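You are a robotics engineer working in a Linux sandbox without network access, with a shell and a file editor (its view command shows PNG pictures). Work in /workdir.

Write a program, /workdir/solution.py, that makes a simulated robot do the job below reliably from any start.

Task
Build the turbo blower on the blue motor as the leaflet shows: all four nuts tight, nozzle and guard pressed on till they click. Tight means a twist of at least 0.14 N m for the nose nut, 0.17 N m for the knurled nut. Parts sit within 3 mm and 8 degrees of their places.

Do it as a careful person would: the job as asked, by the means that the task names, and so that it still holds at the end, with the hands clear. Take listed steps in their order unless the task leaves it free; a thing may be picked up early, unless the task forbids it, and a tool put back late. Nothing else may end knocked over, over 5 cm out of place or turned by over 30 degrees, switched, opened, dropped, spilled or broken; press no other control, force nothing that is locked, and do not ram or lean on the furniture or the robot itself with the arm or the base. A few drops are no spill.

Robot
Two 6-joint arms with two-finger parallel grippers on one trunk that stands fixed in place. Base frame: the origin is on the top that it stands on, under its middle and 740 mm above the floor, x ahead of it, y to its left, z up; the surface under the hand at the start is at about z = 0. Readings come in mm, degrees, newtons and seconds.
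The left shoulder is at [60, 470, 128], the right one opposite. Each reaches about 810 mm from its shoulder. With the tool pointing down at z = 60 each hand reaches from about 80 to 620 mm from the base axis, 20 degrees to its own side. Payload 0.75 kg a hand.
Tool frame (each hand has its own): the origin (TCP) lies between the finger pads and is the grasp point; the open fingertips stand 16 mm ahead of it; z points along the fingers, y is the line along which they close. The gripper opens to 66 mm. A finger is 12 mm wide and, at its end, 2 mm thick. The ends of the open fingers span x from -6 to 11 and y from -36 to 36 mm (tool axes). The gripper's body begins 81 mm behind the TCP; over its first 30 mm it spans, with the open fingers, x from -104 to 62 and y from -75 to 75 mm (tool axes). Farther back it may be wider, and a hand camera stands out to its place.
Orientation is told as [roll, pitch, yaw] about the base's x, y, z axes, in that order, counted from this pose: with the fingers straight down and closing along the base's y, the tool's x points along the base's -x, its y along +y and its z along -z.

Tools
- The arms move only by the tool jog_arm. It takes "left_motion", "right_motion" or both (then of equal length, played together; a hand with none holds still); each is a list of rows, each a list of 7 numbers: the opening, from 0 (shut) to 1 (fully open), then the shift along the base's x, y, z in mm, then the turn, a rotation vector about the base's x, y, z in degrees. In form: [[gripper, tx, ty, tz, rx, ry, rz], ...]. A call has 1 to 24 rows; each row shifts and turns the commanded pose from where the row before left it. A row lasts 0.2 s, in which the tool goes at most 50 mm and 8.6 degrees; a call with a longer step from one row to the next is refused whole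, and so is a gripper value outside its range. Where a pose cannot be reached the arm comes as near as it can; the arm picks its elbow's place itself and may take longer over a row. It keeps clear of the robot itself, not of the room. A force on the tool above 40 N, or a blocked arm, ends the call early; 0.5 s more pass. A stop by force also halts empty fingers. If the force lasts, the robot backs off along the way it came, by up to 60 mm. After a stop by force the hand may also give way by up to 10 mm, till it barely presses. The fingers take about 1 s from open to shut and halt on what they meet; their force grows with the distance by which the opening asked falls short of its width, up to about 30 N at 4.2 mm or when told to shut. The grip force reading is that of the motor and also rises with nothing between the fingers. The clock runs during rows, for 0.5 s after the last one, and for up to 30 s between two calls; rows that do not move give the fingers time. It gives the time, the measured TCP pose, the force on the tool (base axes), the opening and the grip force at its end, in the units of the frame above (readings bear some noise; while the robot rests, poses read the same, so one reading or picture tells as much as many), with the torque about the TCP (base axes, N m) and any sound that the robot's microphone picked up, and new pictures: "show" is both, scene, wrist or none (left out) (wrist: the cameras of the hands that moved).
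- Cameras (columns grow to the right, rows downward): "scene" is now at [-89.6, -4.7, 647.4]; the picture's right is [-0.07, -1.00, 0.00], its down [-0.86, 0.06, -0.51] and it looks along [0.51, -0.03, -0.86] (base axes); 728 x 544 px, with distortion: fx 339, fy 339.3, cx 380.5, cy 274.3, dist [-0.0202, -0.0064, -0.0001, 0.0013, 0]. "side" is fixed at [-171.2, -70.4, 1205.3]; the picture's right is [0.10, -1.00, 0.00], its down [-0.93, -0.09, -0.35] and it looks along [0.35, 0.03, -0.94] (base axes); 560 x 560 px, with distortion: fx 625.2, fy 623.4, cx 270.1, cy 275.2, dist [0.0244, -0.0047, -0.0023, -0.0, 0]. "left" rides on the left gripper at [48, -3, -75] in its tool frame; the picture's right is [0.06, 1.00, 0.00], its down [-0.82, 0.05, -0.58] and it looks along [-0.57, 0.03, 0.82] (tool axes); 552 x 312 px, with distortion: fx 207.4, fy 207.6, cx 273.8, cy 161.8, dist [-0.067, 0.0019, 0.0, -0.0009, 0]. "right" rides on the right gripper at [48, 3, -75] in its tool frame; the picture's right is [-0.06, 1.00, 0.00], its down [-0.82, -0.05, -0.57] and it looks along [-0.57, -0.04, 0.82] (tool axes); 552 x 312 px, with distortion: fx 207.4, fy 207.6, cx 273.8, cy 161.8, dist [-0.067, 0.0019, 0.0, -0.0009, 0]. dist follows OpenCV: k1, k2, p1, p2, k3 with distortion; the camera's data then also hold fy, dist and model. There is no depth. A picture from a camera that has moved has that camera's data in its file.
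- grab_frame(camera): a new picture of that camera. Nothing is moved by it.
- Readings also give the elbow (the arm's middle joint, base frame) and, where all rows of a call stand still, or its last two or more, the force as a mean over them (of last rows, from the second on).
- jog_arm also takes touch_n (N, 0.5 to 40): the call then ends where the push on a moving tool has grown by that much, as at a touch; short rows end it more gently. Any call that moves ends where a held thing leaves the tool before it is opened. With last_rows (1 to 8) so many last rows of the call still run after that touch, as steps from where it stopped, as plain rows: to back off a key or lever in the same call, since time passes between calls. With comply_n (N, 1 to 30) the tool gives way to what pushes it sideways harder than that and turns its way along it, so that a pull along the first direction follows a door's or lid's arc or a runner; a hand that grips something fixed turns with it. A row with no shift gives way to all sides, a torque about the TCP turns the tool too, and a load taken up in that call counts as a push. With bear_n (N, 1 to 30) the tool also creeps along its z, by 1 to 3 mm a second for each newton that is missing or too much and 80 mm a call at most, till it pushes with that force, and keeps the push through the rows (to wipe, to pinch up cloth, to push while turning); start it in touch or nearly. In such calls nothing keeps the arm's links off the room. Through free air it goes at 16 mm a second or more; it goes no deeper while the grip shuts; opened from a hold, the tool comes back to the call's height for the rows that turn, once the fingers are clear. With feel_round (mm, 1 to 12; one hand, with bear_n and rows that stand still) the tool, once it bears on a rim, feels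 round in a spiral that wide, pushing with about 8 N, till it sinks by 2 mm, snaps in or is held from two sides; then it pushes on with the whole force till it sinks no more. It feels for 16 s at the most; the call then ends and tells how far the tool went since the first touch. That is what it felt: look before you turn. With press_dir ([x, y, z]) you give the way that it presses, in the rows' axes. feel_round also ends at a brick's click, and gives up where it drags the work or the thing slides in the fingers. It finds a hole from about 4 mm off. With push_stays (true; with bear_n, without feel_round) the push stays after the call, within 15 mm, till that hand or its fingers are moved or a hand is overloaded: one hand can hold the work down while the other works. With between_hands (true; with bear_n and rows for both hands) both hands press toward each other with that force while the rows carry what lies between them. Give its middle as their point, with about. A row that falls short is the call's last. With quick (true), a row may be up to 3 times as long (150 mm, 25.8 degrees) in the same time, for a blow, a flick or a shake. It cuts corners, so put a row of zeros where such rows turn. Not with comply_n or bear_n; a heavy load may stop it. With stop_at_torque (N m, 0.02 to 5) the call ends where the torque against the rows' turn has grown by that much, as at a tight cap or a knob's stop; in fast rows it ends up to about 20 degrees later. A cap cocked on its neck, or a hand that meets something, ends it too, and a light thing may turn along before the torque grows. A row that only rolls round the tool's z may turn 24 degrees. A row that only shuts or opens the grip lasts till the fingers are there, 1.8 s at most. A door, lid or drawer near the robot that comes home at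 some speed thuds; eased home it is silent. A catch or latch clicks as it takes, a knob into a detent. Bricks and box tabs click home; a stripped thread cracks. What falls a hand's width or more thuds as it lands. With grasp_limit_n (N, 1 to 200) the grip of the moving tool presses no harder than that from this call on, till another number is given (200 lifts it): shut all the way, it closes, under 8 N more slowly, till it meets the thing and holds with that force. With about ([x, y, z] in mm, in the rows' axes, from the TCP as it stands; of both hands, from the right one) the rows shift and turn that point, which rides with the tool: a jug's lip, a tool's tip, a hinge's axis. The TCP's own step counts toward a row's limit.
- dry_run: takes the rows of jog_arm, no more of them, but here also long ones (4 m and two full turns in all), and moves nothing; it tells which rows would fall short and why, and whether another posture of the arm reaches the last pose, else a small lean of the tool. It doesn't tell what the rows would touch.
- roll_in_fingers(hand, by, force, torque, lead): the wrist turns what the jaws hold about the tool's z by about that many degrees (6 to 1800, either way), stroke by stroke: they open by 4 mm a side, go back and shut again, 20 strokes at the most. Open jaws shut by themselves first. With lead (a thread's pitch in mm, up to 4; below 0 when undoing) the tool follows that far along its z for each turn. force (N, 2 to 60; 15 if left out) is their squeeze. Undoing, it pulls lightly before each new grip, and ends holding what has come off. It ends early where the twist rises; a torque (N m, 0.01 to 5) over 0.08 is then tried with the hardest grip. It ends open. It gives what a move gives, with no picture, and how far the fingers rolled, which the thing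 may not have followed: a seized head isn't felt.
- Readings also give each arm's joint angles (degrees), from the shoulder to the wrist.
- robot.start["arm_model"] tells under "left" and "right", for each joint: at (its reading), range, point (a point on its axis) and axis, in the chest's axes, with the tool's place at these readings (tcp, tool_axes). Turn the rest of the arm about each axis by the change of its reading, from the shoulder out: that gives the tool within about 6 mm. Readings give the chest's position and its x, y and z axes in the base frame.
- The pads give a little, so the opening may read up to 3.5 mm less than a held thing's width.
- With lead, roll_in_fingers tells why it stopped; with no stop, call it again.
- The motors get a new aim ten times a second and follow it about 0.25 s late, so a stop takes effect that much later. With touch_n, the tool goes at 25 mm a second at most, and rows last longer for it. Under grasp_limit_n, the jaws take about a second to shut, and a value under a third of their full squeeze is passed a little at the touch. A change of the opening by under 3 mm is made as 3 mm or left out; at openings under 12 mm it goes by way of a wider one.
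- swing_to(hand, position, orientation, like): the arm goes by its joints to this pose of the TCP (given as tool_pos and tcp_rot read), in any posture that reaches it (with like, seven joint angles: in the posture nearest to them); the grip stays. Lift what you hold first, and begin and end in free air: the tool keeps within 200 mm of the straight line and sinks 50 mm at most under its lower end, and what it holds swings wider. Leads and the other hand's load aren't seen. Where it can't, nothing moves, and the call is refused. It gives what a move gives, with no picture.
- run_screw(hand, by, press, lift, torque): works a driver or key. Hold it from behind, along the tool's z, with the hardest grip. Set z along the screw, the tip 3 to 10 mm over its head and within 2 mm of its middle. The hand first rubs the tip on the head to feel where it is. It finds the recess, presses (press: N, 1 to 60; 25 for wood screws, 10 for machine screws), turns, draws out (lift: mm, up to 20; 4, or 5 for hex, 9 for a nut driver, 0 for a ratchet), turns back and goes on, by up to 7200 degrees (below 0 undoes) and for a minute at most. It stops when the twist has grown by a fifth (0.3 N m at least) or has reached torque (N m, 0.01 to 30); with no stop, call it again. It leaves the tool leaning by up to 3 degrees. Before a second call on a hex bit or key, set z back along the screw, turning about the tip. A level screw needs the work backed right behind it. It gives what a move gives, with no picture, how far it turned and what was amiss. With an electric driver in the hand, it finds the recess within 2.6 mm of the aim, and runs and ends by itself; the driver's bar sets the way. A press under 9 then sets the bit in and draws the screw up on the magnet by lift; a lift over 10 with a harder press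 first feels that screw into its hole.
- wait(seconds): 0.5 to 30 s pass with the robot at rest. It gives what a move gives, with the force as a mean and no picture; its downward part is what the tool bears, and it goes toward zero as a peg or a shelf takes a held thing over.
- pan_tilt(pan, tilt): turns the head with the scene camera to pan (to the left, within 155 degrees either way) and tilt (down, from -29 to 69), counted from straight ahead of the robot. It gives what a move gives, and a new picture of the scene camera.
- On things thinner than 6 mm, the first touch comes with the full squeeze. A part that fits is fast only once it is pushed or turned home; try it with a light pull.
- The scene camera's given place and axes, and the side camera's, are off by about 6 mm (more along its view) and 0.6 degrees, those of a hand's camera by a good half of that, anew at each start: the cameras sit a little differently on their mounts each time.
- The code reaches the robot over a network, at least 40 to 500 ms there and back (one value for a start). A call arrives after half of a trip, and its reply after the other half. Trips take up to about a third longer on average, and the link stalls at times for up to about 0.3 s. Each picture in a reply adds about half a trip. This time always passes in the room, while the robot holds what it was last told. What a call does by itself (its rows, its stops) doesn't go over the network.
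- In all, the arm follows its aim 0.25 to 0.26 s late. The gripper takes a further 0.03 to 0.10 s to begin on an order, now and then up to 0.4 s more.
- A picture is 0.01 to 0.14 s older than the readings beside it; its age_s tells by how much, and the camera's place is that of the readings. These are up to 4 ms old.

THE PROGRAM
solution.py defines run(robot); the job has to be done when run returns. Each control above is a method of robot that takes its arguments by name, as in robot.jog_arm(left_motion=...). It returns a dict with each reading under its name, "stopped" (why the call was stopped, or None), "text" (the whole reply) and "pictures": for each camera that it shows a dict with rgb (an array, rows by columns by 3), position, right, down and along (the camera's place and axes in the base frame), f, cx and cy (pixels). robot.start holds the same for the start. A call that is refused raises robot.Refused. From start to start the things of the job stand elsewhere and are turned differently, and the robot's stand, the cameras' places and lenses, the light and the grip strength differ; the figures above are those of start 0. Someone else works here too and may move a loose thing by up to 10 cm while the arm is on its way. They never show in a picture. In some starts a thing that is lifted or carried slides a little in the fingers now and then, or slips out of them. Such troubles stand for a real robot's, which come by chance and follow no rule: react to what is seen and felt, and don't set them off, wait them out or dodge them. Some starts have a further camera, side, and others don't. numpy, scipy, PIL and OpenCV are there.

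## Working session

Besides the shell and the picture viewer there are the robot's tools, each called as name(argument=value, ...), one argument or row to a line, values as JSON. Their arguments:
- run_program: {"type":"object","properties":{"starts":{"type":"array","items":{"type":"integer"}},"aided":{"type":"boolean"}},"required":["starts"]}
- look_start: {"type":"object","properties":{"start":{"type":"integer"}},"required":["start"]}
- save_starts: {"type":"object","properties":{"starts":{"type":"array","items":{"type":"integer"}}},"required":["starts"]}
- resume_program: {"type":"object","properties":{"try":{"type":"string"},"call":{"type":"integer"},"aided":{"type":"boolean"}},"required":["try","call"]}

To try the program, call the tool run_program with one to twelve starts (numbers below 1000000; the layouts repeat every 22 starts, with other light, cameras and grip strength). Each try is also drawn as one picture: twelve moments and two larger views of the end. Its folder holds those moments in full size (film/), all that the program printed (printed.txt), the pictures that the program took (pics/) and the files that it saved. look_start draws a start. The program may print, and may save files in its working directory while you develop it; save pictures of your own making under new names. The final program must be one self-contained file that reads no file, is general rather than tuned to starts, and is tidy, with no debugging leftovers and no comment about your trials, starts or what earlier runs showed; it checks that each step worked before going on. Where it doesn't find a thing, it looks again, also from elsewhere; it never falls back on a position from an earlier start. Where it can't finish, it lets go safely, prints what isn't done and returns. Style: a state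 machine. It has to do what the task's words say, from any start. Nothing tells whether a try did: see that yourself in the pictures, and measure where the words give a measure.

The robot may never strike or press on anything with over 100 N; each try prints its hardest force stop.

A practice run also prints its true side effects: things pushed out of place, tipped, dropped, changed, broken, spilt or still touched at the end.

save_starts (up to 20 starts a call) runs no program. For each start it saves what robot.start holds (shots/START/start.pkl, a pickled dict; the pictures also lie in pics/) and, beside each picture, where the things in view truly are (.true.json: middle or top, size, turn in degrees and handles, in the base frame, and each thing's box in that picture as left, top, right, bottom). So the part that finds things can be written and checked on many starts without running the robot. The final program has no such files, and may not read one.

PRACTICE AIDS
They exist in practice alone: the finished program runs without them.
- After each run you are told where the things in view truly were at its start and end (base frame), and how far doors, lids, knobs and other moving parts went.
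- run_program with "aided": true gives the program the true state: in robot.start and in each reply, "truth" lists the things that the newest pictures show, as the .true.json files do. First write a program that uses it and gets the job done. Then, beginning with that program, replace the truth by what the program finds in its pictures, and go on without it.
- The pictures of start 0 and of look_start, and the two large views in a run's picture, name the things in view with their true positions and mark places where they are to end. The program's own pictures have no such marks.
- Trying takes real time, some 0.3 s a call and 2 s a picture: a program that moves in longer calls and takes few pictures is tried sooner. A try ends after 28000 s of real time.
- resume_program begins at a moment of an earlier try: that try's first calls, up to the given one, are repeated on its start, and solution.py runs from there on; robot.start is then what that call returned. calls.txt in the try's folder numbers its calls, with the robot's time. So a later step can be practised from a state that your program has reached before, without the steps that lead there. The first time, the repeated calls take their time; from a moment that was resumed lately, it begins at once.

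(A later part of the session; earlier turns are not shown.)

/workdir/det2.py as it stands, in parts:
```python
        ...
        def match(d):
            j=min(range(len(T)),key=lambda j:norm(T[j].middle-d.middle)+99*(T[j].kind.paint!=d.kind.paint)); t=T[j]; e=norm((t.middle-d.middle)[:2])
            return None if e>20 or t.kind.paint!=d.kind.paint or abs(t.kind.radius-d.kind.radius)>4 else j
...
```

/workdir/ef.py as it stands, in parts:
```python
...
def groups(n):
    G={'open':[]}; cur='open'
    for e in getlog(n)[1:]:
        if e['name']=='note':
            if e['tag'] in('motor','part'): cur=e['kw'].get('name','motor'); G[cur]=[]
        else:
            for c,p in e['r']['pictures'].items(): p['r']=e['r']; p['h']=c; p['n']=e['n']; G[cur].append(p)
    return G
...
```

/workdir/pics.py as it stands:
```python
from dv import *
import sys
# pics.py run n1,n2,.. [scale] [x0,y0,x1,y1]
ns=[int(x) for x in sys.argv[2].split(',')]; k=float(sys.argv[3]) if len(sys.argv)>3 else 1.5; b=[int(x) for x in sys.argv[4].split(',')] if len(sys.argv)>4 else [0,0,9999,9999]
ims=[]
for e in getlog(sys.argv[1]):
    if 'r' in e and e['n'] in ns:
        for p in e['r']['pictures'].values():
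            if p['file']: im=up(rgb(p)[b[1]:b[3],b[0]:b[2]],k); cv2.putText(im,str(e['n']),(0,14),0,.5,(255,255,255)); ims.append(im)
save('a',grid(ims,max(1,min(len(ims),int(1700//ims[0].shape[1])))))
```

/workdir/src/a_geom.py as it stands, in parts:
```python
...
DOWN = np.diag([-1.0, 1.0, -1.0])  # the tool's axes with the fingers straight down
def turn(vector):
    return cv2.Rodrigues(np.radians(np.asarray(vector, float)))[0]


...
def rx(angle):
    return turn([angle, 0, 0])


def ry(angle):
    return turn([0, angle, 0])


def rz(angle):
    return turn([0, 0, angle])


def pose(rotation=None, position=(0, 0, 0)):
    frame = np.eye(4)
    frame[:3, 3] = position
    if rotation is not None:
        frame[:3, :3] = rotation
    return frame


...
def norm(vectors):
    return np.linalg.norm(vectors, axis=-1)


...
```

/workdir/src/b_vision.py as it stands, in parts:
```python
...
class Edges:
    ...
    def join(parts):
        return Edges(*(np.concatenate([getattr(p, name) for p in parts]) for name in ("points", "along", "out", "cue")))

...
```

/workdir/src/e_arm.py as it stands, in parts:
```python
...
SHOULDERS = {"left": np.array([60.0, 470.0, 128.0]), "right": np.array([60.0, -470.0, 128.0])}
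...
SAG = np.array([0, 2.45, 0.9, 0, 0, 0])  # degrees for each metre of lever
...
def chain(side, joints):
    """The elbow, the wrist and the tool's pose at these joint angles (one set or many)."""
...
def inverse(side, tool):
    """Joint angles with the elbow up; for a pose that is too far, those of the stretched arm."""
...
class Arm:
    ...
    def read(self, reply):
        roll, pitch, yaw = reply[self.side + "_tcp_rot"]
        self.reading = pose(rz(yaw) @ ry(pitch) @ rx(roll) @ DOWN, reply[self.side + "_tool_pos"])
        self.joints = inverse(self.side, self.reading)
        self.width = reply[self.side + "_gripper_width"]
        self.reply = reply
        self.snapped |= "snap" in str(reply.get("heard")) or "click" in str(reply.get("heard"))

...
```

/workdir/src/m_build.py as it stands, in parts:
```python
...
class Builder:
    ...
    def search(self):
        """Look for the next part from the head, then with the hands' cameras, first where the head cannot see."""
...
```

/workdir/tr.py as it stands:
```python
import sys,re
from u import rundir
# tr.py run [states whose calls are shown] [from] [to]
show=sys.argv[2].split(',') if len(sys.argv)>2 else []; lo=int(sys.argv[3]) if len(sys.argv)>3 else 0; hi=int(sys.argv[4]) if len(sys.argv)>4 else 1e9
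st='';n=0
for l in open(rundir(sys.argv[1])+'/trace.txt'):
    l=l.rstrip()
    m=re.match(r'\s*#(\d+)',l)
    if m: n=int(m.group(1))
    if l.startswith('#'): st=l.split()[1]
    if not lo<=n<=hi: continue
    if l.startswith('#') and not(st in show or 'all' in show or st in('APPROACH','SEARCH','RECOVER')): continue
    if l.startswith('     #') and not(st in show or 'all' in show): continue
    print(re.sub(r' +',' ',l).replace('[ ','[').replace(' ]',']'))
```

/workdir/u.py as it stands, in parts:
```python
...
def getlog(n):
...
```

```bash
cd /workdir && python tr.py 25_0 APPROACH,SEARCH,RECOVER,GRASP,CARRY,NEXT 728 790 | cut -c1-210 | head -50
```

```text
!! stopped in row 6 (right hand): the force on the tool passed its limit at 49 N (the readings are from after the stop); the commanded pose is now the measured one
#740 RECOVER knurled nut left 3 cpu 70
 #742 r rows 8 w 32.9 gf 0 F [-15. -22. -8.] at [355. 1. 177.]
#742 NEXT knurled nut left 3 cpu 70
#743 APPROACH knurled nut left 3 cpu 71
 #744 r rows 19 w 36.0 gf 0 F [0. -1. 8.] at [111. -334. 78.]
 stock pics/794_right.png -nut[110 -344]
 examine knurled nut share 0.00 n 0 seen 0.91 [16.3 6.6 -0. 0. 0. 0.] at [126.3 -337.3 8.2]
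#744 NEXT knurled nut left 3 cpu 72
#745 SEARCH knurled nut left 3 cpu 72
 #746 r rows 15 w 66.1 gf 0 F [-9. 2. -8.] at [291. -469. 288.]
 #748 r rows 16 w 66.1 gf 0 F [-13. -10. -4.] at [430. -128. 155.]
 stock pics/798_right.png +bearing[338 218] +bearing[306 201]
#748 NEXT knurled nut left 3 cpu 73
 stock pics/799_scene.png -bearing[306 201]
#749 APPROACH knurled nut left 3 cpu 74
 #750 r rows 16 w 66.1 gf 0 F [11. 0. 6.] at [289. -471. 291.]
 #751 l rows 13 w 35.7 gf 0 F [1. 0. 5.] at [337. 220. 79.]
 examine foil bearing share 0.48 n 42 seen 0.69 [26.9 -36.2 13. -64.1 72.6 64.] at [366.3 193.2 13.]
#751 NEXT knurled nut left 3 cpu 75
#752 SEARCH knurled nut left 3 cpu 75
 #753 l rows 13 w 65.8 gf 0 F [4. -2. -5.] at [287. 470. 290.]
 #755 r rows 16 w 66.1 gf 0 F [-18. -15. -5.] at [429. -129. 154.]
 stock pics/805_right.png +bearing[335 227] +bearing[306 214]
#755 NEXT knurled nut left 3 cpu 77
 stock pics/806_scene.png -bearing[306 214]
#756 APPROACH knurled nut left 3 cpu 77
 #757 r rows 16 w 66.1 gf 0 F [10. 1. 9.] at [288. -470. 292.]
 #758 l rows 13 w 35.7 gf 0 F [2. -0. 5.] at [335. 229. 77.]
 examine foil bearing share 0.29 n 11 seen 0.47 [26.8 -35.7 13. -59.3 75.1 59.3] at [364.5 202.5 13.]
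 #759 l rows 14 w 65.8 gf 0 F [-7. 3. 2.] at [380. 235. 71.]
 examine knurled nut share 0.16 n 16 seen 1.00 [34.4 -16.7 0. -0. 0. 0.] at [369.6 210.7 8.9]
#759 NEXT knurled nut left 3 cpu 79
#760 SEARCH knurled nut left 3 cpu 79
 #761 l rows 14 w 65.8 gf 0 F [4. -1. -5.] at [289. 470. 290.]
 #763 r rows 16 w 66.1 gf 0 F [-15. -14. -6.] at [431. -129. 153.]
 stock pics/813_right.png +bearing[331 232]
 #764 r rows 16 w 66.1 gf 0 F [12. 2. 8.] at [289. -469. 291.]
 #765 l rows 19 w 65.8 gf 0 F [4. 10. 2.] at [104. 639. 105.]
 #766 l rows 19 w 65.8 gf 0 F [-9. 1. -8.] at [290. 471. 286.]
 #767 r rows 12 w 66.1 gf 0 F [-0. 1. 6.] at [139. -599. 110.]
 #768 r rows 12 w 66.1 gf 0 F [4. -2. -4.] at [288. -471. 291.]
 #769 l rows 12 w 65.8 gf 0 F [0. -1. 6.] at [445. 483. 79.]
 #770 l rows 12 w 65.8 gf 0 F [5. 0. -5.] at [289. 470. 290.]
 #771 r rows 15 w 66.1 gf 0 F [2. -1. 7.] at [109. -215. 110.]
 #772 r rows 15 w 66.1 gf 0 F [2. 1. -8.] at [288. -470. 292.]
 #773 l rows 24 w 65.8 gf 0 F [0. 0. 6.] at [412. 506. 120.]
 #775 l rows 40 w 65.8 gf 0 F [6. -10. 2.] at [96. 211. 160.]
 #776 l rows 20 w 65.8 gf 0 F [-8. -2. -9.] at [290. 471. 288.]
 #777 r rows 14 w 66.1 gf 0 F [-8. -6. 2.] at [420. -212. 80.]
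```

```bash
cd /workdir && python tr.py 25_0 INSERT,TIGHTEN 700 741 | cut -c1-170 | tail -42; python pics.py 25_0 749,751 1.3
```

```text
 #700 r rows 1 w 32.9 gf 0 F [8. 14. 6.] tips [0. -0.8 13.6] tw -0.03 rolled -160
 #701 r rows 3 w 22.8 gf 30 F [5. 9. 3.] tips [0. -0.8 13.5] tw -0.05 rolled -160
 #702 r rows 15 w 23.4 gf 30 F [5. 7. 1.] tips [0.6 -1.2 15.] tw 0.07 rolled 160 {'stop_at_torque': 0.1}
 #703 r rows 3 w 32.5 gf 0 F [8. 14. 6.] tips [0.6 -1.2 13.] tw 0.02 rolled 160
 #704 r rows 15 w 32.5 gf 0 F [5. 6. 2.] tips [-0.6 -1.5 14.4] tw -0.05 rolled -160
 #705 r rows 2 w 32.5 gf 0 F [16. 24. 4.] tips [0. 1.1 11.1] tw -0.02 rolled -160
 #706 r rows 2 w 32.5 gf 0 F [-13. -21. -7.] tips [-0.4 -0.1 19.1] tw -0.01 rolled -160
 #707 r rows 2 w 32.5 gf 0 F [10. 13. 5.] tips [0.9 -0. 14.2] tw 0.04 rolled -160
 #708 r rows 1 w 32.5 gf 0 F [2. 4. 3.] tips [1.1 -0.3 14.2] tw -0.03 rolled -160
 #709 r rows 3 w 22.8 gf 30 F [5. 8. 3.] tips [-0. -0.9 13.7] tw -0.01 rolled -160
 #710 r rows 15 w 23.4 gf 30 F [-7. -11. -2.] tips [0.7 -0.9 14.6] tw 0.04 rolled 160 {'stop_at_torque': 0.1}
 #711 r rows 3 w 32.5 gf 0 F [-0. -3. -1.] tips [-0.1 -1. 15.7] tw 0.02 rolled 160
 #712 r rows 15 w 32.5 gf 0 F [-7. -12. -6.] tips [-0.1 -0.1 15.1] tw -0.01 rolled -160
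 #713 r rows 3 w 22.8 gf 30 F [4. 4. 4.] tips [0.2 -0.3 15.2] tw -0.05 rolled -160
 #714 r rows 15 w 23.4 gf 29 F [-4. -6. -0.] tips [0.6 -0.8 14.2] tw 0.07 rolled 160 {'stop_at_torque': 0.1}
 #715 r rows 3 w 33.2 gf 0 F [-1. -3. 0.] tips [-0.2 -0.7 15.6] tw -0.02 rolled 160
 #716 r rows 15 w 33.2 gf 0 F [2. 1. -1.] tips [-0.1 0.4 11.7] tw -0.09 rolled -160
 #717 r rows 2 w 33.2 gf 0 F [-14. -22. -6.] tips [0. -0.4 15.5] tw 0.03 rolled -160
 #718 r rows 1 w 33.2 gf 0 F [2. 4. 2.] tips [0. -0.4 16.5] tw 0.02 rolled -160
 #719 r rows 3 w 22.8 gf 30 F [10. 14. 8.] tips [0.2 -0.7 16.4] tw -0.01 rolled -160
 #720 r rows 15 w 22.8 gf 30 F [-6. -9. -0.] tips [0.7 -0.8 16.] tw 0.07 rolled 160 {'stop_at_torque': 0.1}
 #721 r rows 3 w 32.5 gf 0 F [9. 14. 6.] tips [0.9 -0.9 14.2] tw -0.01 rolled 160
 #722 r rows 15 w 32.5 gf 0 F [6. 9. 6.] tips [0.2 -0.7 17.6] tw -0.02 rolled -160
 #723 r rows 2 w 32.5 gf 0 F [16. 23. 5.] tips [-0.4 0.2 8.] tw 0.05 rolled -160
 #724 r rows 2 w 32.5 gf 0 F [-14. -21. -7.] tips [-0.2 -0.2 14.6] tw 0.00 rolled -160
 #725 r rows 1 w 32.5 gf 0 F [6. 10. 6.] tips [-0.3 -1. 16.1] tw -0.02 rolled -160
 #726 r rows 3 w 22.8 gf 30 F [-11. -16. -0.] tips [0.4 -0.2 17.6] tw -0.00 rolled -160
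 #727 r rows 15 w 0.0 gf 24 F [2. 3. 1.] tips [-6.6 -1.5 19.8] tw 0.01 rolled -98 {'stop_at_torque': 0.1} stopped in row 4 (right hand): the held thing left the tool
 #729 r rows 3 w 32.9 gf 0 F [3. 4. 1.] tips [-5.4 -2.3 21.6] tw 0.00 rolled -98
 #730 r rows 4 w 32.9 gf 0 F [5. 8. 4.] tips [-4.6 -1.8 20.6] tw -0.05 rolled -160
 #731 r rows 2 w 32.9 gf 0 F [17. 22. 5.] tips [-0.8 0.3 10.9] tw 0.01 rolled -159
 #732 r rows 2 w 32.9 gf 0 F [16. 25. 6.] tips [0.3 0.4 10.1] tw -0.00 rolled -160
 #733 r rows 2 w 32.9 gf 0 F [-10. -14. -7.] tips [0.2 -0. 16.1] tw -0.04 rolled -160
 #734 r rows 2 w 32.9 gf 0 F [10. 16. 5.] tips [0.1 -0.9 13.8] tw -0.04 rolled -160
 #735 r rows 1 w 32.9 gf 0 F [0. 1. -2.] tips [0.1 -0.5 12.7] tw 0.02 rolled -160
 #736 r rows 3 w 22.8 gf 30 F [2. 5. 1.] tips [0.3 -0.5 12.7] tw 0.01 rolled -160
 #737 r rows 15 w 5.9 gf 3 F [-13. -9. -4.] tips [15.4 3.5 13.7] tw -0.02 rolled 92 {'stop_at_torque': 0.1} stopped in row 13 (right hand): the torque grew by the amount 
 #739 r rows 3 w 32.9 gf 0 F [1. 0. -1.] tips [15.7 4.4 14.6] tw -0.01 rolled 92
 #740 r rows 12 w 32.9 gf 0 F [-3. -4. -1.] tips [23.1 16.4 11.7] tw -0.03 rolled 15 stopped in row 6 (right hand): the force on the tool passed its limit at 49 N (the re
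!! stopped in row 6 (right hand): the force on the tool passed its limit at 49 N (the readings are from after the stop); the commanded pose is now the measured one
#740 RECOVER knurled nut left 3 cpu 70
```

View /workdir/v/a.png

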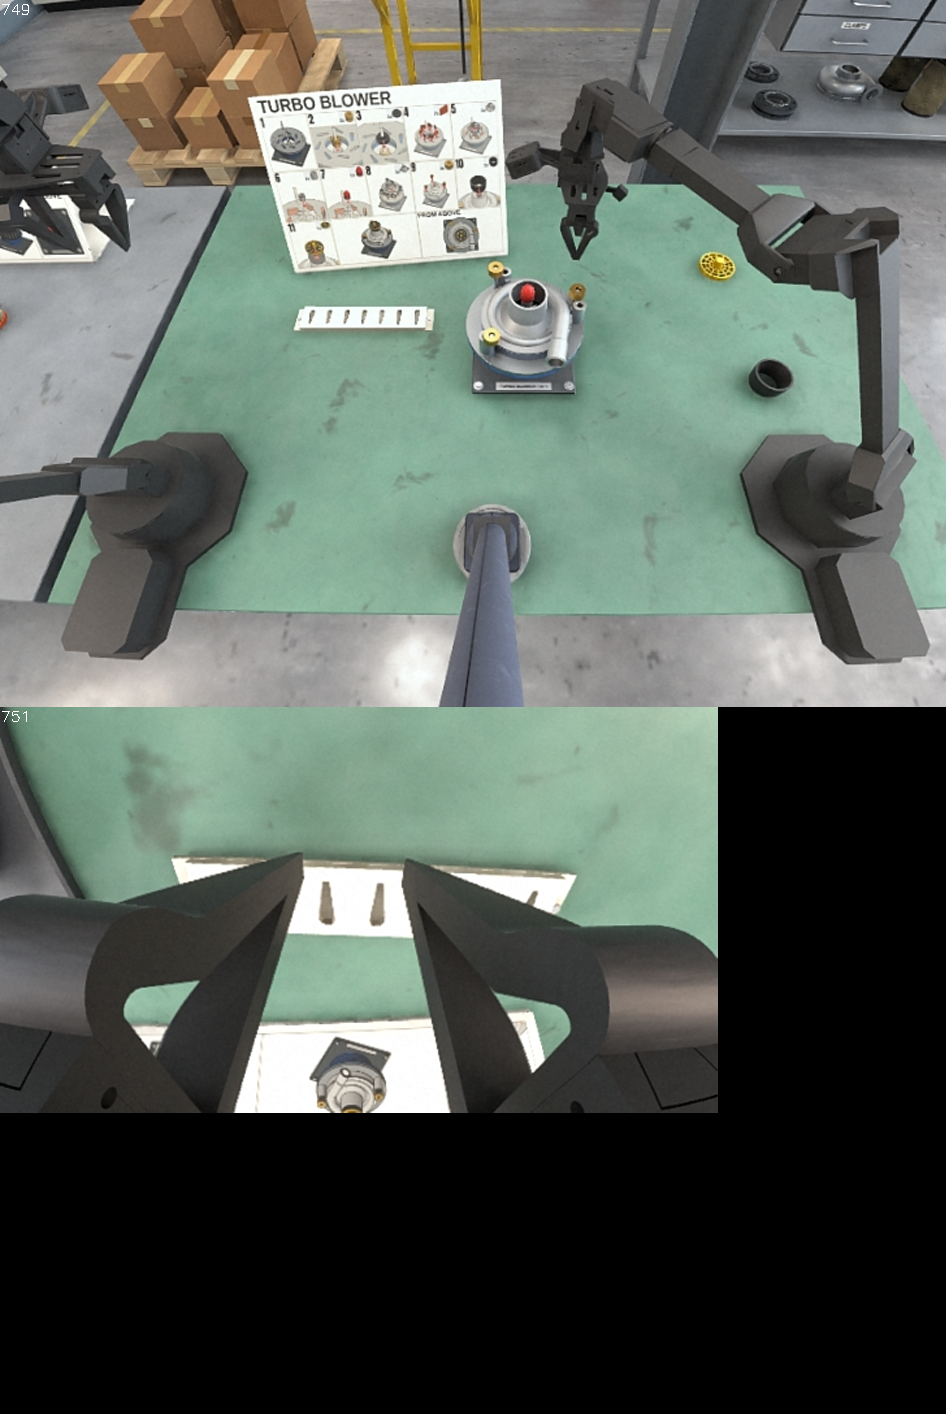

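```bash
cd /workdir && cat > ts.py <<'E'
import sys,re,glob
import numpy as np
for d in sorted(glob.glob('runs/%03d_start*'%int(sys.argv[1]))):
    L=open(d+'/trace.txt').read().split('\n')
    for i,l in enumerate(L):
        if re.match(r'#\d+ TIGHTEN',l):
            j=i+1
            while not L[j].startswith(('#','!!')): j+=1
            out=[]; last=None
            for x in L[i+1:j]:
                m=re.search(r' w ([\d.]+) gf (\d+).*tips \[([^\]]*)\] tw (\S+) rolled (\S+)',x)
                if not m: continue
                w,gf,t,tw,r=m.groups(); t=np.array(t.split(),float); r=int(r)
                if last is not None and r>last+3: out.append('%d:%s%s%s'%(r-last,tw.replace('0.','.'),'T' if 'torque grew' in x else 'L' if 'left the' in x else 'F' if 'stopped' in x else '','(%.0f,%.0f w%s)'%(t[0],t[1],w) if np.hypot(*t[:2])>2.5 else ''))
                last=r
            k=j
            while k<len(L) and not re.search('on_motor|^!!',L[k]): k+=1
            print(d[-2:],l.split()[0],l.split()[2],L[i+1].split()[1],'calls',j-i,' '.join(out),'->',re.sub(' +',' ',L[k][L[k].find('share'):])[:150] if 'on_motor' in L[k] else L[k][:60])
E
python ts.py 25
```

```text
t0 #457 nose r calls 54 320:.06 320:.06 320:.03 320:.06 320:.07 320:.07 268:-.17T 15:.16 15:.18 15:.27 15:.14 15:.21 15:.22 -> share 0.88 n 45 seen 1.00 [-0.1 -0.3 -0.1 -0.1 0.1 0. ] near 0.88 far 0.94 [-0.1 -0.7 -1.7 -0.3 0.2 0. ] at [318.6 -48.4 158.4] TRUE c[320. -50. 158.]
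t0 #551 knurled r calls 50 320:.04 320:.07 321:.03 320:.06 320:.02 320:.05 268:.04T 15:.19 15:.24 15:.30 15:.14 15:.22 15:.30 -> share 0.75 n 76 seen 1.00 [ 0.1 -0.1 -0.5 0.4 -0.4 0. ] near 0.75 far 0.75 [ 0.4 0.3 -1.6 1. -0.6 -0. ] at [ 340.1 -125.5 130.3] TRUE c[ 341. -127. 13
t0 #616 knurled r calls 48 320:.05 320:.05 320:.04 320:.05 320:.03 320:.03 269:-.07T 15:.29 15:.18 15:.23 15:.24 15:.20(-3,1 w22.8) 15:.28 -> share 0.72 n 73 seen 1.00 [-0.1 -0.1 -0.2 0.3 0. 0. ] near 0.72 far 0.78 [-0.4 0.2 -0.9 0.6 0.1 0. ] at [257.2 2.5 130.6] TRUE c[259. 2. 131.] z[122. 
t0 #683 knurled r calls 56 320:.05 320:.05 320:.07 320:.04 320:.07 320:.07 62:.01L(-7,-2 w0.0) 252:-.02T(15,4 w5.9) -> !! stopped in row 6 (right hand): the force on the tool pass
t2 #386 nose r calls 52 183:-.05F 320:.03 320:.03 320:.00 320:.05 320:.05 320:.05 77:-.22T 15:.28 15:.21 15:.24 15:.23 15:.20 15:.21(2,-3 w19.0) -> share 0.86 n 44 seen 1.00 [ 0.1 -0.1 -0.2 -0. -0. 0. ] near 0.86 far 0.88 [ 0.3 -0.4 -1.9 -0. 0.1 0. ] at [271.3 50.6 158.2] TRUE c[270. 50. 158.] z[1
t2 #477 knurled r calls 55 320:.01 320:.10 320:.06 320:.07 320:.06 320:.04 295:.03T 15:.25 15:.21 15:.35(1,3 w22.7) 15:.16 15:.22 15:.32(1,3 w22.8) -> share 0.74 n 75 seen 1.00 [-0. -0.1 -0.3 0.5 -0.2 0. ] near 0.74 far 0.80 [ 0. 0.1 -0.6 1.2 -0.3 -0. ] at [292.4 -26.7 130.6] TRUE c[291. -27. 131.] z
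t2 #551 knurled l calls 54 320:.06 320:.09 320:.06 320:.06 320:.12 319:.09 269:-.24T 15:.29 15:.29 15:.33 15:.41(-1,-3 w23.5) 15:.32(-3,-5 w23.3) 15:.24(-5,-4 w22.6) -> share 0.79 n 79 seen 1.00 [ 0.4 -0.3 -0.5 0.3 -0.1 0. ] near 0.79 far 0.78 [ 0.7 -0.1 -1.5 0.6 -0.1 -0. ] at [210.5 101.8 130.4] TRUE c[209. 102. 131.
t2 #642 knurled l calls 56 320:.05 320:.06 320:.05 320:.07 320:.04 320:.04 269:.04T(-3,-0 w22.6) 15:.27 15:.13(2,2 w22.6) 15:.00(5,3 w21.6) 15:.27 15:.19(2,2 w22.6) 15:.04(5,3 w21.5) 15:.19 15:.30(2,2 w22.8) 15:.04(5,3 w21.6) -> share 0.80 n 81 seen 1.00 [-0.2 -0.2 -0.5 -0.2 0.1 0. ] near 0.80 far 0.80 [-0.5 -0.5 -1.1 -0.4 0.4 -0. ] at [337. 96.8 130.4] TRUE c[335. 96. 131.] z
t3 #409 nose l calls 47 320:.04 320:.03 320:.05 320:.09 320:.05 320:.07 260:-.17T 15:.16 15:.19 15:.28 15:.14 15:.21 15:.26 -> share 0.82 n 42 seen 1.00 [-0.2 0.2 -0.1 -0.1 -0.1 0. ] near 0.82 far 0.94 [-0.8 -0.4 -3.4 -0.4 0. -0. ] at [324.5 50.9 158.3] TRUE c[320. 50. 158.] z
t3 #501 knurled r calls 49 320:.06 320:.07 320:.02 320:.06 320:.06 320:.05 284:.02T 15:.31 15:.30 15:.35(-2,-3 w22.8) 15:.21 15:.22 15:.33(-2,-3 w22.8) -> share 0.81 n 82 seen 1.00 [ 0.4 0.2 -0.2 -0.1 -0.1 0. ] near 0.81 far 0.78 [ 0.8 0.4 -1. -0.3 0.1 0. ] at [344.2 -26.1 130.7] TRUE c[341. -27. 131.] z
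t3 #587 knurled l calls 53 320:.06 319:.03 320:.05 320:.04 320:.08 320:.05 266:-.04T 15:.32 15:.19(2,3 w22.4) 15:.05(5,4 w21.3) 15:.21 15:.19(2,3 w22.4) 15:.08(5,4 w21.3) -> share 0.71 n 71 seen 1.00 [ 0.4 -0.3 -0.9 0. 0. 0. ] near 0.71 far 0.79 [-0.1 -0.8 -2.5 0.4 -0.5 -0. ] at [389.5 97. 130. ] TRUE c[386. 96. 131.] z[12
t3 #672 knurled l calls 42 320:.07 320:.06 320:.10 320:.09 320:.11 320:.09 261:-.01T 15:.21 15:.33 15:.19 15:.27 15:.26 15:.24 -> share 0.71 n 72 seen 1.00 [-0.1 -1.2 -0.3 0.3 -0. 0. ] near 0.71 far 0.74 [-0. -0.3 -2.1 0.8 0.1 0. ] at [262.7 101.6 130.5] TRUE c[259. 101. 131.] z[
t4 #502 nose l calls 64 320:.07 320:.05 320:.07 320:.03 320:.08 320:.05 320:.04 249:-.19T 15:.25 15:.20 15:.21 15:.17 15:.20 15:.25 -> share 0.80 n 41 seen 1.00 [ 0.4 -0.7 -0. 0.2 -0.2 0. ] near 0.80 far 0.88 [ 0.6 -0.8 -1.1 0.1 -0.3 -0. ] at [322.4 1.3 158.4] TRUE c[320. 0. 158.] z[1
t4 #611 knurled r calls 63 320:.03 320:.08 320:.01 319:.03 320:.07 320:.05 278:-.21T(-1,3 w22.7) 15:.25 15:.40(2,1 w22.6) 15:.30(5,0 w22.2) 15:.21 15:.43 15:.29(5,0 w22.2) -> share 0.74 n 75 seen 1.00 [-0.4 -0.2 0. -0.2 0.1 -0. ] near 0.74 far 0.74 [-0.6 -0.3 -0.2 -0.6 0.4 0. ] at [341.9 -76.5 130.9] TRUE c[341. -77. 131.] 
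t4 #689 knurled r calls 18 320:.07 320:.10 -> !! the right arm does not come to its aim
t7 #374 nose l calls 44 320:.07 320:.04 320:.03 320:-.00 320:.05 320:.04 208:-.12T 15:.13 15:.15 15:.26 15:.30 15:.20 15:.19 -> share 0.81 n 42 seen 1.00 [-0.6 0.2 -0.1 -0.1 -0. 0. ] near 0.81 far 0.87 [-1. 0.2 -1.9 -0.2 0.2 -0. ] at [322.8 97.1 158.3] TRUE c[320. 100. 158.] z[
t7 #468 knurled l calls 38 320:.05 320:.08 320:.03 320:.02 320:.08 320:.07 272:-.01T(7,-6 w20.5) -> !! stopped in row 9 (left hand): the force on the tool passe
```

```bash
cd /workdir && python tr.py 25_4 INSERT,RECOVER 670 790 | cut -c1-215 | head -70
```

```text
 on_motor knurled nut share 0.74 n 75 seen 1.00 [-0.4 -0.2 0. -0.2 0.1 -0.] near 0.74 far 0.74 [-0.6 -0.3 -0.2 -0.6 0.4 0.] at [341.9 -76.5 130.9] TRUE c[341. -77. 131.] z[122. 140.] yaw 138 tilt 0
#678 APPROACH knurled nut left 4 cpu 69
 examine knurled nut share 0.95 n 92 seen 1.00 [0. -0.1 -0.1 -0. -0. -0.] at [333.4 -388. 8.8] TRUE c[332. -389. 9.] z[0. 18.] yaw 159 tilt 0
 sharpen knurled nut share 0.85 n 85 seen 1.00 [-0.2 -0.1 0.1 -0. -0. 0.] at [333.1 -388. 8.8] TRUE c[332. -389. 9.] z[0. 18.] yaw 159 tilt 0
 in_hand knurled nut share 0.71 n 71 seen 1.00 [-0.2 0.4 -0.5 -0.7 -0.2 -0.2] near 0.71 far 0.70 [-0.2 0.1 -0.8 -1.6 -0.3 -0.3] at [335.4 -397.1 61.9] TRUE c[334. -398. 63.] z[54. 72.] yaw 160 tilt 0
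 in_hand knurled nut share 0.71 n 71 seen 1.00 [-0. -0.1 -0.1 -0.3 -0.1 -0.1] near 0.71 far 0.71 [-0.2 -0.8 -0.7 -2.1 0.2 -0.8] at [261.1 50.7 156.6] TRUE c[259. 49. 159.] z[150. 168.] yaw 175 tilt 1
#686 INSERT knurled nut left 4 cpu 70
 #687 r rows 3 w 22.6 gf 33 F [12. 32. 6.] rel [0.1 0.2 14. -0.4 0.1 -0.]
 #688 r rows 2 w 22.6 gf 33 F [-10. -22. -10.] rel [-0. -0.5 20.5 -0.2 0. 0.1]
 #689 r rows 7 w 22.6 gf 33 F [13. 31. 7.] rel [-0.1 -0.1 7.8 -0.3 0.2 -0.]
 in_hand knurled nut share 0.78 n 78 seen 1.00 [-0. -0.1 0.1 -0.4 -0. -0.1] near 0.78 far 0.79 [-0. -0.2 0.3 -1. -0.1 -0.2] at [260.5 51.9 138.7] TRUE c[259. 51. 141.] z[132. 150.] yaw 175 tilt 1
!! the right arm does not come to its aim
#706 RECOVER knurled nut left 4 cpu 70
 #708 r rows 9 w 32.8 gf 0 F [-12. -27. -11.] at [261. 50. 177.]
#709 APPROACH knurled nut left 4 cpu 71
 stock pics/764_right.png -nut[333 -388]
 examine knurled nut share 0.07 n 7 seen 1.00 [-2.2 -3.8 -0. 0. -0. -0.] at [331.1 -391.8 8.7]
#712 APPROACH knurled nut left 4 cpu 72
 examine knurled nut share 0.94 n 92 seen 1.00 [0.3 0.1 0.2 -0.1 -0. -0.] at [400.2 -377.1 9.1] TRUE c[399. -378. 9.] z[0. 18.] yaw -33 tilt 0
 sharpen knurled nut share 0.84 n 84 seen 1.00 [-0.1 0.1 0.7 0. 0. 0.] at [400.1 -377. 9.8] TRUE c[399. -378. 9.] z[0. 18.] yaw -33 tilt 0
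 in_hand knurled nut share 0.75 n 75 seen 1.00 [-0.3 0.1 0.2 -0.5 0.1 -0.4] near 0.75 far 0.80 [-0.3 -0. 0.6 -1.3 -0.1 -0.4] at [401.4 -388. 62.9] TRUE c[400. -389. 64.] z[54. 73.] yaw -34 tilt 1
 in_hand knurled nut share 0.65 n 65 seen 1.00 [-0.1 0.2 0.1 0.3 -0. 0.1] near 0.65 far 0.63 [-0.5 2.5 1.2 7.7 1.2 0.4] at [261. 51.8 153.1] TRUE c[259. 50. 156.] z[147. 165.] yaw -34 tilt 0
#722 INSERT knurled nut left 4 cpu 74
 #723 r rows 3 w 22.7 gf 33 F [-5. -15. 2.] rel [0. 0.4 21.3 0.3 -0.1 0.1]
 #724 r rows 8 w 22.7 gf 33 F [2. 6. 5.] rel [-0. 0.5 21.3 1.3 -0.7 -0.]
 in_hand knurled nut share 0.57 n 57 seen 1.00 [-0.1 -0.3 -0.2 -0.1 0.4 -0.5] near 0.57 far 0.71 [-0.5 2.2 0.4 8.3 2.1 0.1] at [260.8 51.9 151.5] TRUE c[259. 51. 154.] z[145. 164.] yaw -34 tilt 1
 #725 r rows 3 w 22.6 gf 33 F [4. 10. 9.] rel [2.9 -2.1 17.2 2.9 -0.4 -0.3] {'bear_n': 4, 'feel_round': 3, 'press_dir': [0, 0, -1]} [2.8, -3.0, -3.7]
 in_hand knurled nut share 0.47 n 47 seen 1.00 [0.5 0.1 1. -0.1 -0.2 0.4] near 0.47 far 0.65 [0.3 0.3 3.4 -1.8 -1.2 0.8] at [264.1 49.2 148.9] TRUE c[262. 48. 154.] z[145. 163.] yaw -41 tilt 0
!! the knurled nut does not go in
#725 RECOVER knurled nut left 4 cpu 74
 #727 r rows 3 w 22.6 gf 32 F [2. 5. 1.] rel [3.2 -2.4 18.3 2.7 -0.7 -0.]
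 #728 r rows 4 w 22.6 gf 33 F [-11. -25. -9.] rel [3.4 -2.1 26.7 2.3 -0.5 0.2]
 in_hand knurled nut share 0.60 n 60 seen 1.00 [-0.2 0.2 0.9 -0.3 -0.4 0.1] near 0.60 far 0.76 [-0.6 2.6 4.2 4.9 0.1 0.5] at [260.4 52.2 154.6] TRUE c[258. 51. 159.] z[149. 168.] yaw -41 tilt 3
#729 INSERT knurled nut left 4 cpu 74
 #730 r rows 3 w 22.6 gf 33 F [10. 28. 9.] rel [0.3 0.3 19.4 -0. -0.1 0.]
 #731 r rows 7 w 22.6 gf 33 F [8. 23. 14.] rel [0.4 0.4 19.2 1.2 -0.5 -0.1]
 in_hand knurled nut share 0.67 n 67 seen 1.00 [0.1 -0.1 0.6 -0.5 -0.2 0.1] near 0.67 far 0.76 [-0.8 1.5 3.3 2.5 1.8 -0.9] at [261.3 52.2 150.7] TRUE c[259. 51. 154.] z[145. 163.] yaw -41 tilt 1
 #732 r rows 3 w 22.6 gf 33 F [8. 8. 17.] rel [3.8 0. 18.7 2.2 -1.6 -1.7] {'bear_n': 4, 'feel_round': 3, 'press_dir': [0, 0, -1]} [2.7, -1.0, -1.4]
 in_hand knurled nut share 0.57 n 57 seen 1.00 [0. -0.1 0.9 -0.3 -0.1 0.1] near 0.57 far 0.72 [-0.2 0. 2.5 -1.4 0.1 -0.5] at [264.3 51.4 150.2] TRUE c[262. 50. 154.] z[145. 163.] yaw -44 tilt 1
!! the knurled nut does not go in
#732 RECOVER knurled nut left 4 cpu 74
 #734 r rows 3 w 22.6 gf 33 F [0. 2. -0.] rel [3.8 -0.1 19.5 2. -1.8 -1.7]
 #735 r rows 4 w 22.6 gf 33 F [-11. -24. -10.] rel [4. -1.1 29.6 1.5 -1.5 -1.9]
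 in_hand knurled nut share 0.69 n 68 seen 1.00 [0.2 0. 0.4 -0.6 -0.4 0.3] near 0.69 far 0.77 [0.7 -1.7 1.3 -7.2 -2.5 0.7] at [134.4 0.4 32.6] TRUE c[132. -1. 37.] z[27. 46.] yaw -27 tilt 3
#743 APPROACH knurled nut left 4 cpu 75
 examine knurled nut share 0.85 n 86 seen 1.00 [-0.8 0. 0.2 -0. -0. 0.] at [132.6 -0.8 9.] TRUE c[131. -1. 9.] z[0. 18.] yaw -28 tilt 0
 sharpen knurled nut share 0.77 n 78 seen 1.00 [-0.2 0.4 0.3 0. -0.1 -0.] at [132.2 -0.5 9.3] TRUE c[131. -1. 9.] z[0. 18.] yaw -28 tilt 0
 in_hand knurled nut share 0.78 n 78 seen 1.00 [0.8 0.3 -0. -0.3 0.4 0.3] near 0.78 far 0.81 [0.5 0.3 -0.1 -0.5 2.1 0.5] at [133.7 0.6 62.3] TRUE c[132. 0. 63.] z[54. 72.] yaw -27 tilt 0
 in_hand knurled nut share 0.65 n 65 seen 1.00 [-0.3 -0. 0.3 0.5 0. -0.2] near 0.65 far 0.65 [-2.2 -0.7 2.8 -0.5 2.2 -0.6] at [261.8 52.7 153.2] TRUE c[259. 52. 155.] z[146. 164.] yaw -118 tilt 1
#753 INSERT knurled nut left 4 cpu 76
 #754 l rows 3 w 22.9 gf 33 F [4. -10. 20.] rel [0.1 0.5 21.3 -0.1 -0.4 -0.3]
 #755 l rows 8 w 22.7 gf 32 F [4. -9. 22.] rel [2.3 0.6 14.3 -0. -1.4 -0.4]
 in_hand knurled nut share 0.66 n 58 seen 0.91 [-4.1 -0.3 9.7 -0.4 4.1 -0.1] near 0.17 far 0.66 [-4.1 -0.3 9.7 -0.4 4.1 -0.1] at [260.3 54.6 155.1] TRUE c[259. 52. 154.] z[145. 163.] yaw -113 tilt 0
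 #756 l rows 3 w 22.6 gf 32 F [2. 0. 20.] rel [4.3 2.5 20.7 -0.5 2.1 -0.2] {'bear_n': 4, 'feel_round': 3, 'press_dir': [0, 0, -1]} [4.0, -5.5, -3.3]
 in_hand knurled nut share 0.55 n 54 seen 1.00 [0.6 0.2 1. -0.3 -0.9 0.2] near 0.55 far 0.62 [-1. 0.1 2.9 0.5 -0.1 -0.2] at [264.6 48.5 152.5] TRUE c[263. 48. 154.] z[145. 163.] yaw -109 tilt 0
!! the knurled nut does not go in
#756 RECOVER knurled nut left 4 cpu 76
 #758 l rows 3 w 22.6 gf 33 F [-4. 9. -5.] rel [3.9 2.6 21.9 -0.9 1.4 0.1]
 #759 l rows 5 w 22.6 gf 33 F [-2. 2. -8.] rel [4.8 3.1 40.8 -0.9 1.4 0.1]
 in_hand knurled nut share 0.65 n 64 seen 1.00 [-0.5 -0. 0.5 0.3 -0.4 -0.1] near 0.65 far 0.71 [-1.3 0. 1.5 1. 0.4 -0.4] at [260.4 52.9 153.8] TRUE c[259. 51. 155.] z[145. 164.] yaw -65 tilt 2
#760 INSERT knurled nut left 4 cpu 77
 #761 l rows 3 w 22.6 gf 33 F [2. -9. 19.] rel [0.6 -0.5 22.2 -0.1 0. -0.3]
 #762 l rows 2 w 22.6 gf 33 F [5. -11. 17.] rel [0.8 -0.4 22.1 -0.7 -0.6 -0.1]
 #763 l rows 2 w 22.6 gf 34 F [-4. 10. 7.] rel [0.8 -0.5 22.2 -0.3 -0.8 0.2]
 #764 l rows 2 w 22.6 gf 33 F [6. -13. 20.] rel [0.9 -0.4 22.1 -0.3 -1. 0.1]
 #765 l rows 2 w 22.6 gf 33 F [-6. 9. 12.] rel [0.7 -0.4 22.1 -0.5 -0.7 0.1]
 #766 l rows 2 w 22.6 gf 32 F [7. -17. 25.] rel [0.8 -0.4 22. -0.8 -1. -0.]
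 #767 l rows 2 w 22.6 gf 34 F [-4. 9. 16.] rel [0.5 -0.4 22. -0.6 -0.8 -0.]
 #768 l rows 7 w 22.6 gf 33 F [-3. 8. -3.] rel [0.5 0. 22. -0.6 -0.8 -0.1] stopped in row 5 (left hand): the force on the tool passed its limit at 40 N (the readings are from after the stop)
!! stopped in row 5 (left hand): the force on the tool passed its limit at 40 N (the readings are from after the stop); the commanded pose is now the measured one
```

```bash
cd /workdir && grep -l crack runs/025*/trace.txt; cat > sv2.py <<'E'
from dv import *
import sys
rows=[]
for s in range(8):
    L=[e for e in getlog('25_%d'%s) if 'r' in e]
    aim={'left':None,'right':None}; prev={}
    for e in L:
        r=e['r']; kw=e['kw']
        for side in aim:
            if side+'_tcp_rot' not in r: continue
            ro,pi,ya=r[side+'_tcp_rot']; T=pose(rz(ya)@ry(pi)@rx(ro)@DOWN,r[side+'_tool_pos']); q=inverse(side,T)
            if e['name']=='swing_to' and kw['hand']==side:
                ro,pi,ya=kw['orientation']; aim[side]=pose(rz(ya)@ry(pi)@rx(ro)@DOWN,kw['position'])
            elif e['name']=='jog_arm' and side+'_motion' in kw:
                if r['stopped'] or 'bear_n' in kw: aim[side]=None
                if aim[side] is not None:
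                    A=aim[side].copy(); qa=[inverse(side,A)]
                    for w in kw[side+'_motion']:
                        A[:3,3]+=w[1:4]; A[:3,:3]=turn(w[4:])@A[:3,:3]; qa.append(inverse(side,A))
                    aim[side]=A; qa=np.array(qa)
                    el,_,tl=chain(side,q); re=[norm((p-SHOULDERS[side])[:2]) for p in (tl[:3,3],el)]
                    lev=np.array([0,re[0],re[0]-np.sign(q[1]+11.3)*re[1],0,0,0])/1000
                    rows.append(dict(s=s,side=side,n=e['n'],nr=len(qa)-1,dq=q-prev[side],da=qa[-1]-qa[0],lag=q-qa[-1]-SAG*lev,lag0=prev[side]-qa[0]-SAG*lev,lev=lev,q=q,z=T[2,3],F=r[side+'_contact_force'],last=qa[-1]-qa[max(0,len(qa)-4)],w=r[side+'_gripper_width']))
            prev[side]=q
pickle.dump(rows,open('sv2.pkl','wb'))
for j in (1,2):
  print('joint',j,' nudges(up,down) long(up,down): mean lag, sd')
  for s in range(8):
    for side in aim:
        R=[r for r in rows if r['s']==s and r['side']==side]; o=[]
        for sel in (lambda r:r['nr']==2,lambda r:r['nr']>5):
            for sg in (1,-1):
                x=[r['lag'][j] for r in R if sel(r) and sg*r['dq'][j]>0.1 and sg*r['last'][j]>0.05]
                o.append('%5.2f %.2f (%d)'%(np.median(x),1.48*np.median(abs(x-np.median(x))),len(x)) if len(x)>2 else '-')
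        print(s,side[0],' | '.join(o))
E
python sv2.py
```

```text
joint 1  nudges(up,down) long(up,down): mean lag, sd
0 l -1.17 0.32 (29) |  1.11 0.32 (29) | -0.95 0.29 (65) |  0.82 0.32 (59)
0 r -0.96 0.35 (14) |  1.31 0.39 (23) | -1.09 0.39 (70) |  0.71 0.51 (57)
1 l -0.81 0.30 (7) |  1.30 0.27 (14) | -1.05 0.30 (36) |  1.34 0.41 (32)
1 r -1.38 0.79 (7) |  1.18 0.49 (6) | -1.00 0.34 (22) |  0.78 0.39 (17)
2 l -1.02 0.26 (23) |  1.27 0.26 (28) | -1.00 0.19 (66) |  1.13 0.46 (48)
2 r -0.89 0.17 (18) |  1.01 0.38 (22) | -0.91 0.18 (25) |  0.93 0.35 (25)
3 l -0.89 0.31 (62) |  1.07 0.45 (63) | -0.86 0.25 (59) |  1.00 0.40 (54)
3 r -0.24 0.40 (13) |  1.51 0.52 (27) | -0.69 0.58 (22) |  1.06 0.38 (24)
4 l -0.95 0.19 (26) |  1.39 0.30 (47) | -0.99 0.28 (58) |  1.19 0.31 (44)
4 r -0.98 0.17 (11) |  1.29 0.32 (24) | -1.07 0.39 (32) |  1.19 0.30 (35)
5 l -0.92 0.30 (11) |  1.17 0.19 (13) | -0.82 0.16 (70) |  0.80 0.26 (64)
5 r -1.10 0.35 (9) |  1.09 0.64 (10) | -0.86 0.21 (19) |  0.90 0.44 (30)
6 l - |  1.39 0.14 (6) | -0.94 0.18 (27) |  1.10 0.48 (20)
6 r -0.84 0.07 (13) |  1.19 0.30 (14) | -0.99 0.18 (50) |  0.97 0.37 (37)
7 l -0.78 0.18 (30) |  0.98 0.37 (42) | -0.86 0.19 (63) |  0.98 0.38 (47)
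7 r - |  1.69 0.23 (7) | -0.91 0.37 (11) |  1.23 0.33 (15)
joint 2  nudges(up,down) long(up,down): mean lag, sd
0 l  0.04 0.36 (12) |  0.65 0.30 (41) | -0.11 0.25 (80) |  0.64 0.30 (57)
0 r -0.14 0.28 (24) |  0.54 0.35 (43) | -0.20 0.32 (85) |  0.76 0.53 (51)
1 l -0.36 0.50 (10) |  0.40 0.35 (15) | -0.47 0.20 (52) |  0.70 0.34 (30)
1 r -0.72 0.76 (8) | -0.10 0.57 (11) | -0.31 0.23 (24) |  0.59 0.38 (18)
2 l -0.54 0.30 (19) |  0.56 0.30 (41) | -0.37 0.30 (74) |  0.58 0.19 (46)
2 r -0.37 0.33 (19) |  0.64 0.35 (26) | -0.30 0.29 (35) |  0.72 0.26 (19)
3 l -0.19 0.24 (41) |  0.57 0.32 (87) | -0.24 0.25 (84) |  0.57 0.27 (44)
3 r -0.67 0.52 (16) |  0.49 0.42 (15) | -0.48 0.42 (25) |  0.44 0.59 (18)
4 l -0.47 0.38 (43) |  0.42 0.37 (64) | -0.39 0.31 (78) |  0.46 0.37 (46)
4 r -0.37 0.32 (16) |  0.82 0.54 (38) | -0.48 0.35 (46) |  0.63 0.29 (30)
5 l -0.55 0.40 (19) |  0.38 0.41 (25) | -0.36 0.17 (69) |  0.55 0.18 (67)
5 r -0.41 0.43 (13) |  0.50 0.27 (16) | -0.24 0.26 (36) |  0.47 0.23 (21)
6 l - |  0.52 0.15 (17) | -0.39 0.23 (24) |  0.43 0.25 (23)
6 r -0.47 0.29 (9) |  0.47 0.21 (27) | -0.35 0.29 (53) |  0.58 0.19 (34)
7 l -0.32 0.20 (23) |  0.40 0.23 (57) | -0.44 0.31 (76) |  0.50 0.29 (45)
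7 r -0.23 0.12 (3) |  0.50 0.31 (5) | -0.43 0.18 (18) |  0.52 0.35 (11)
```

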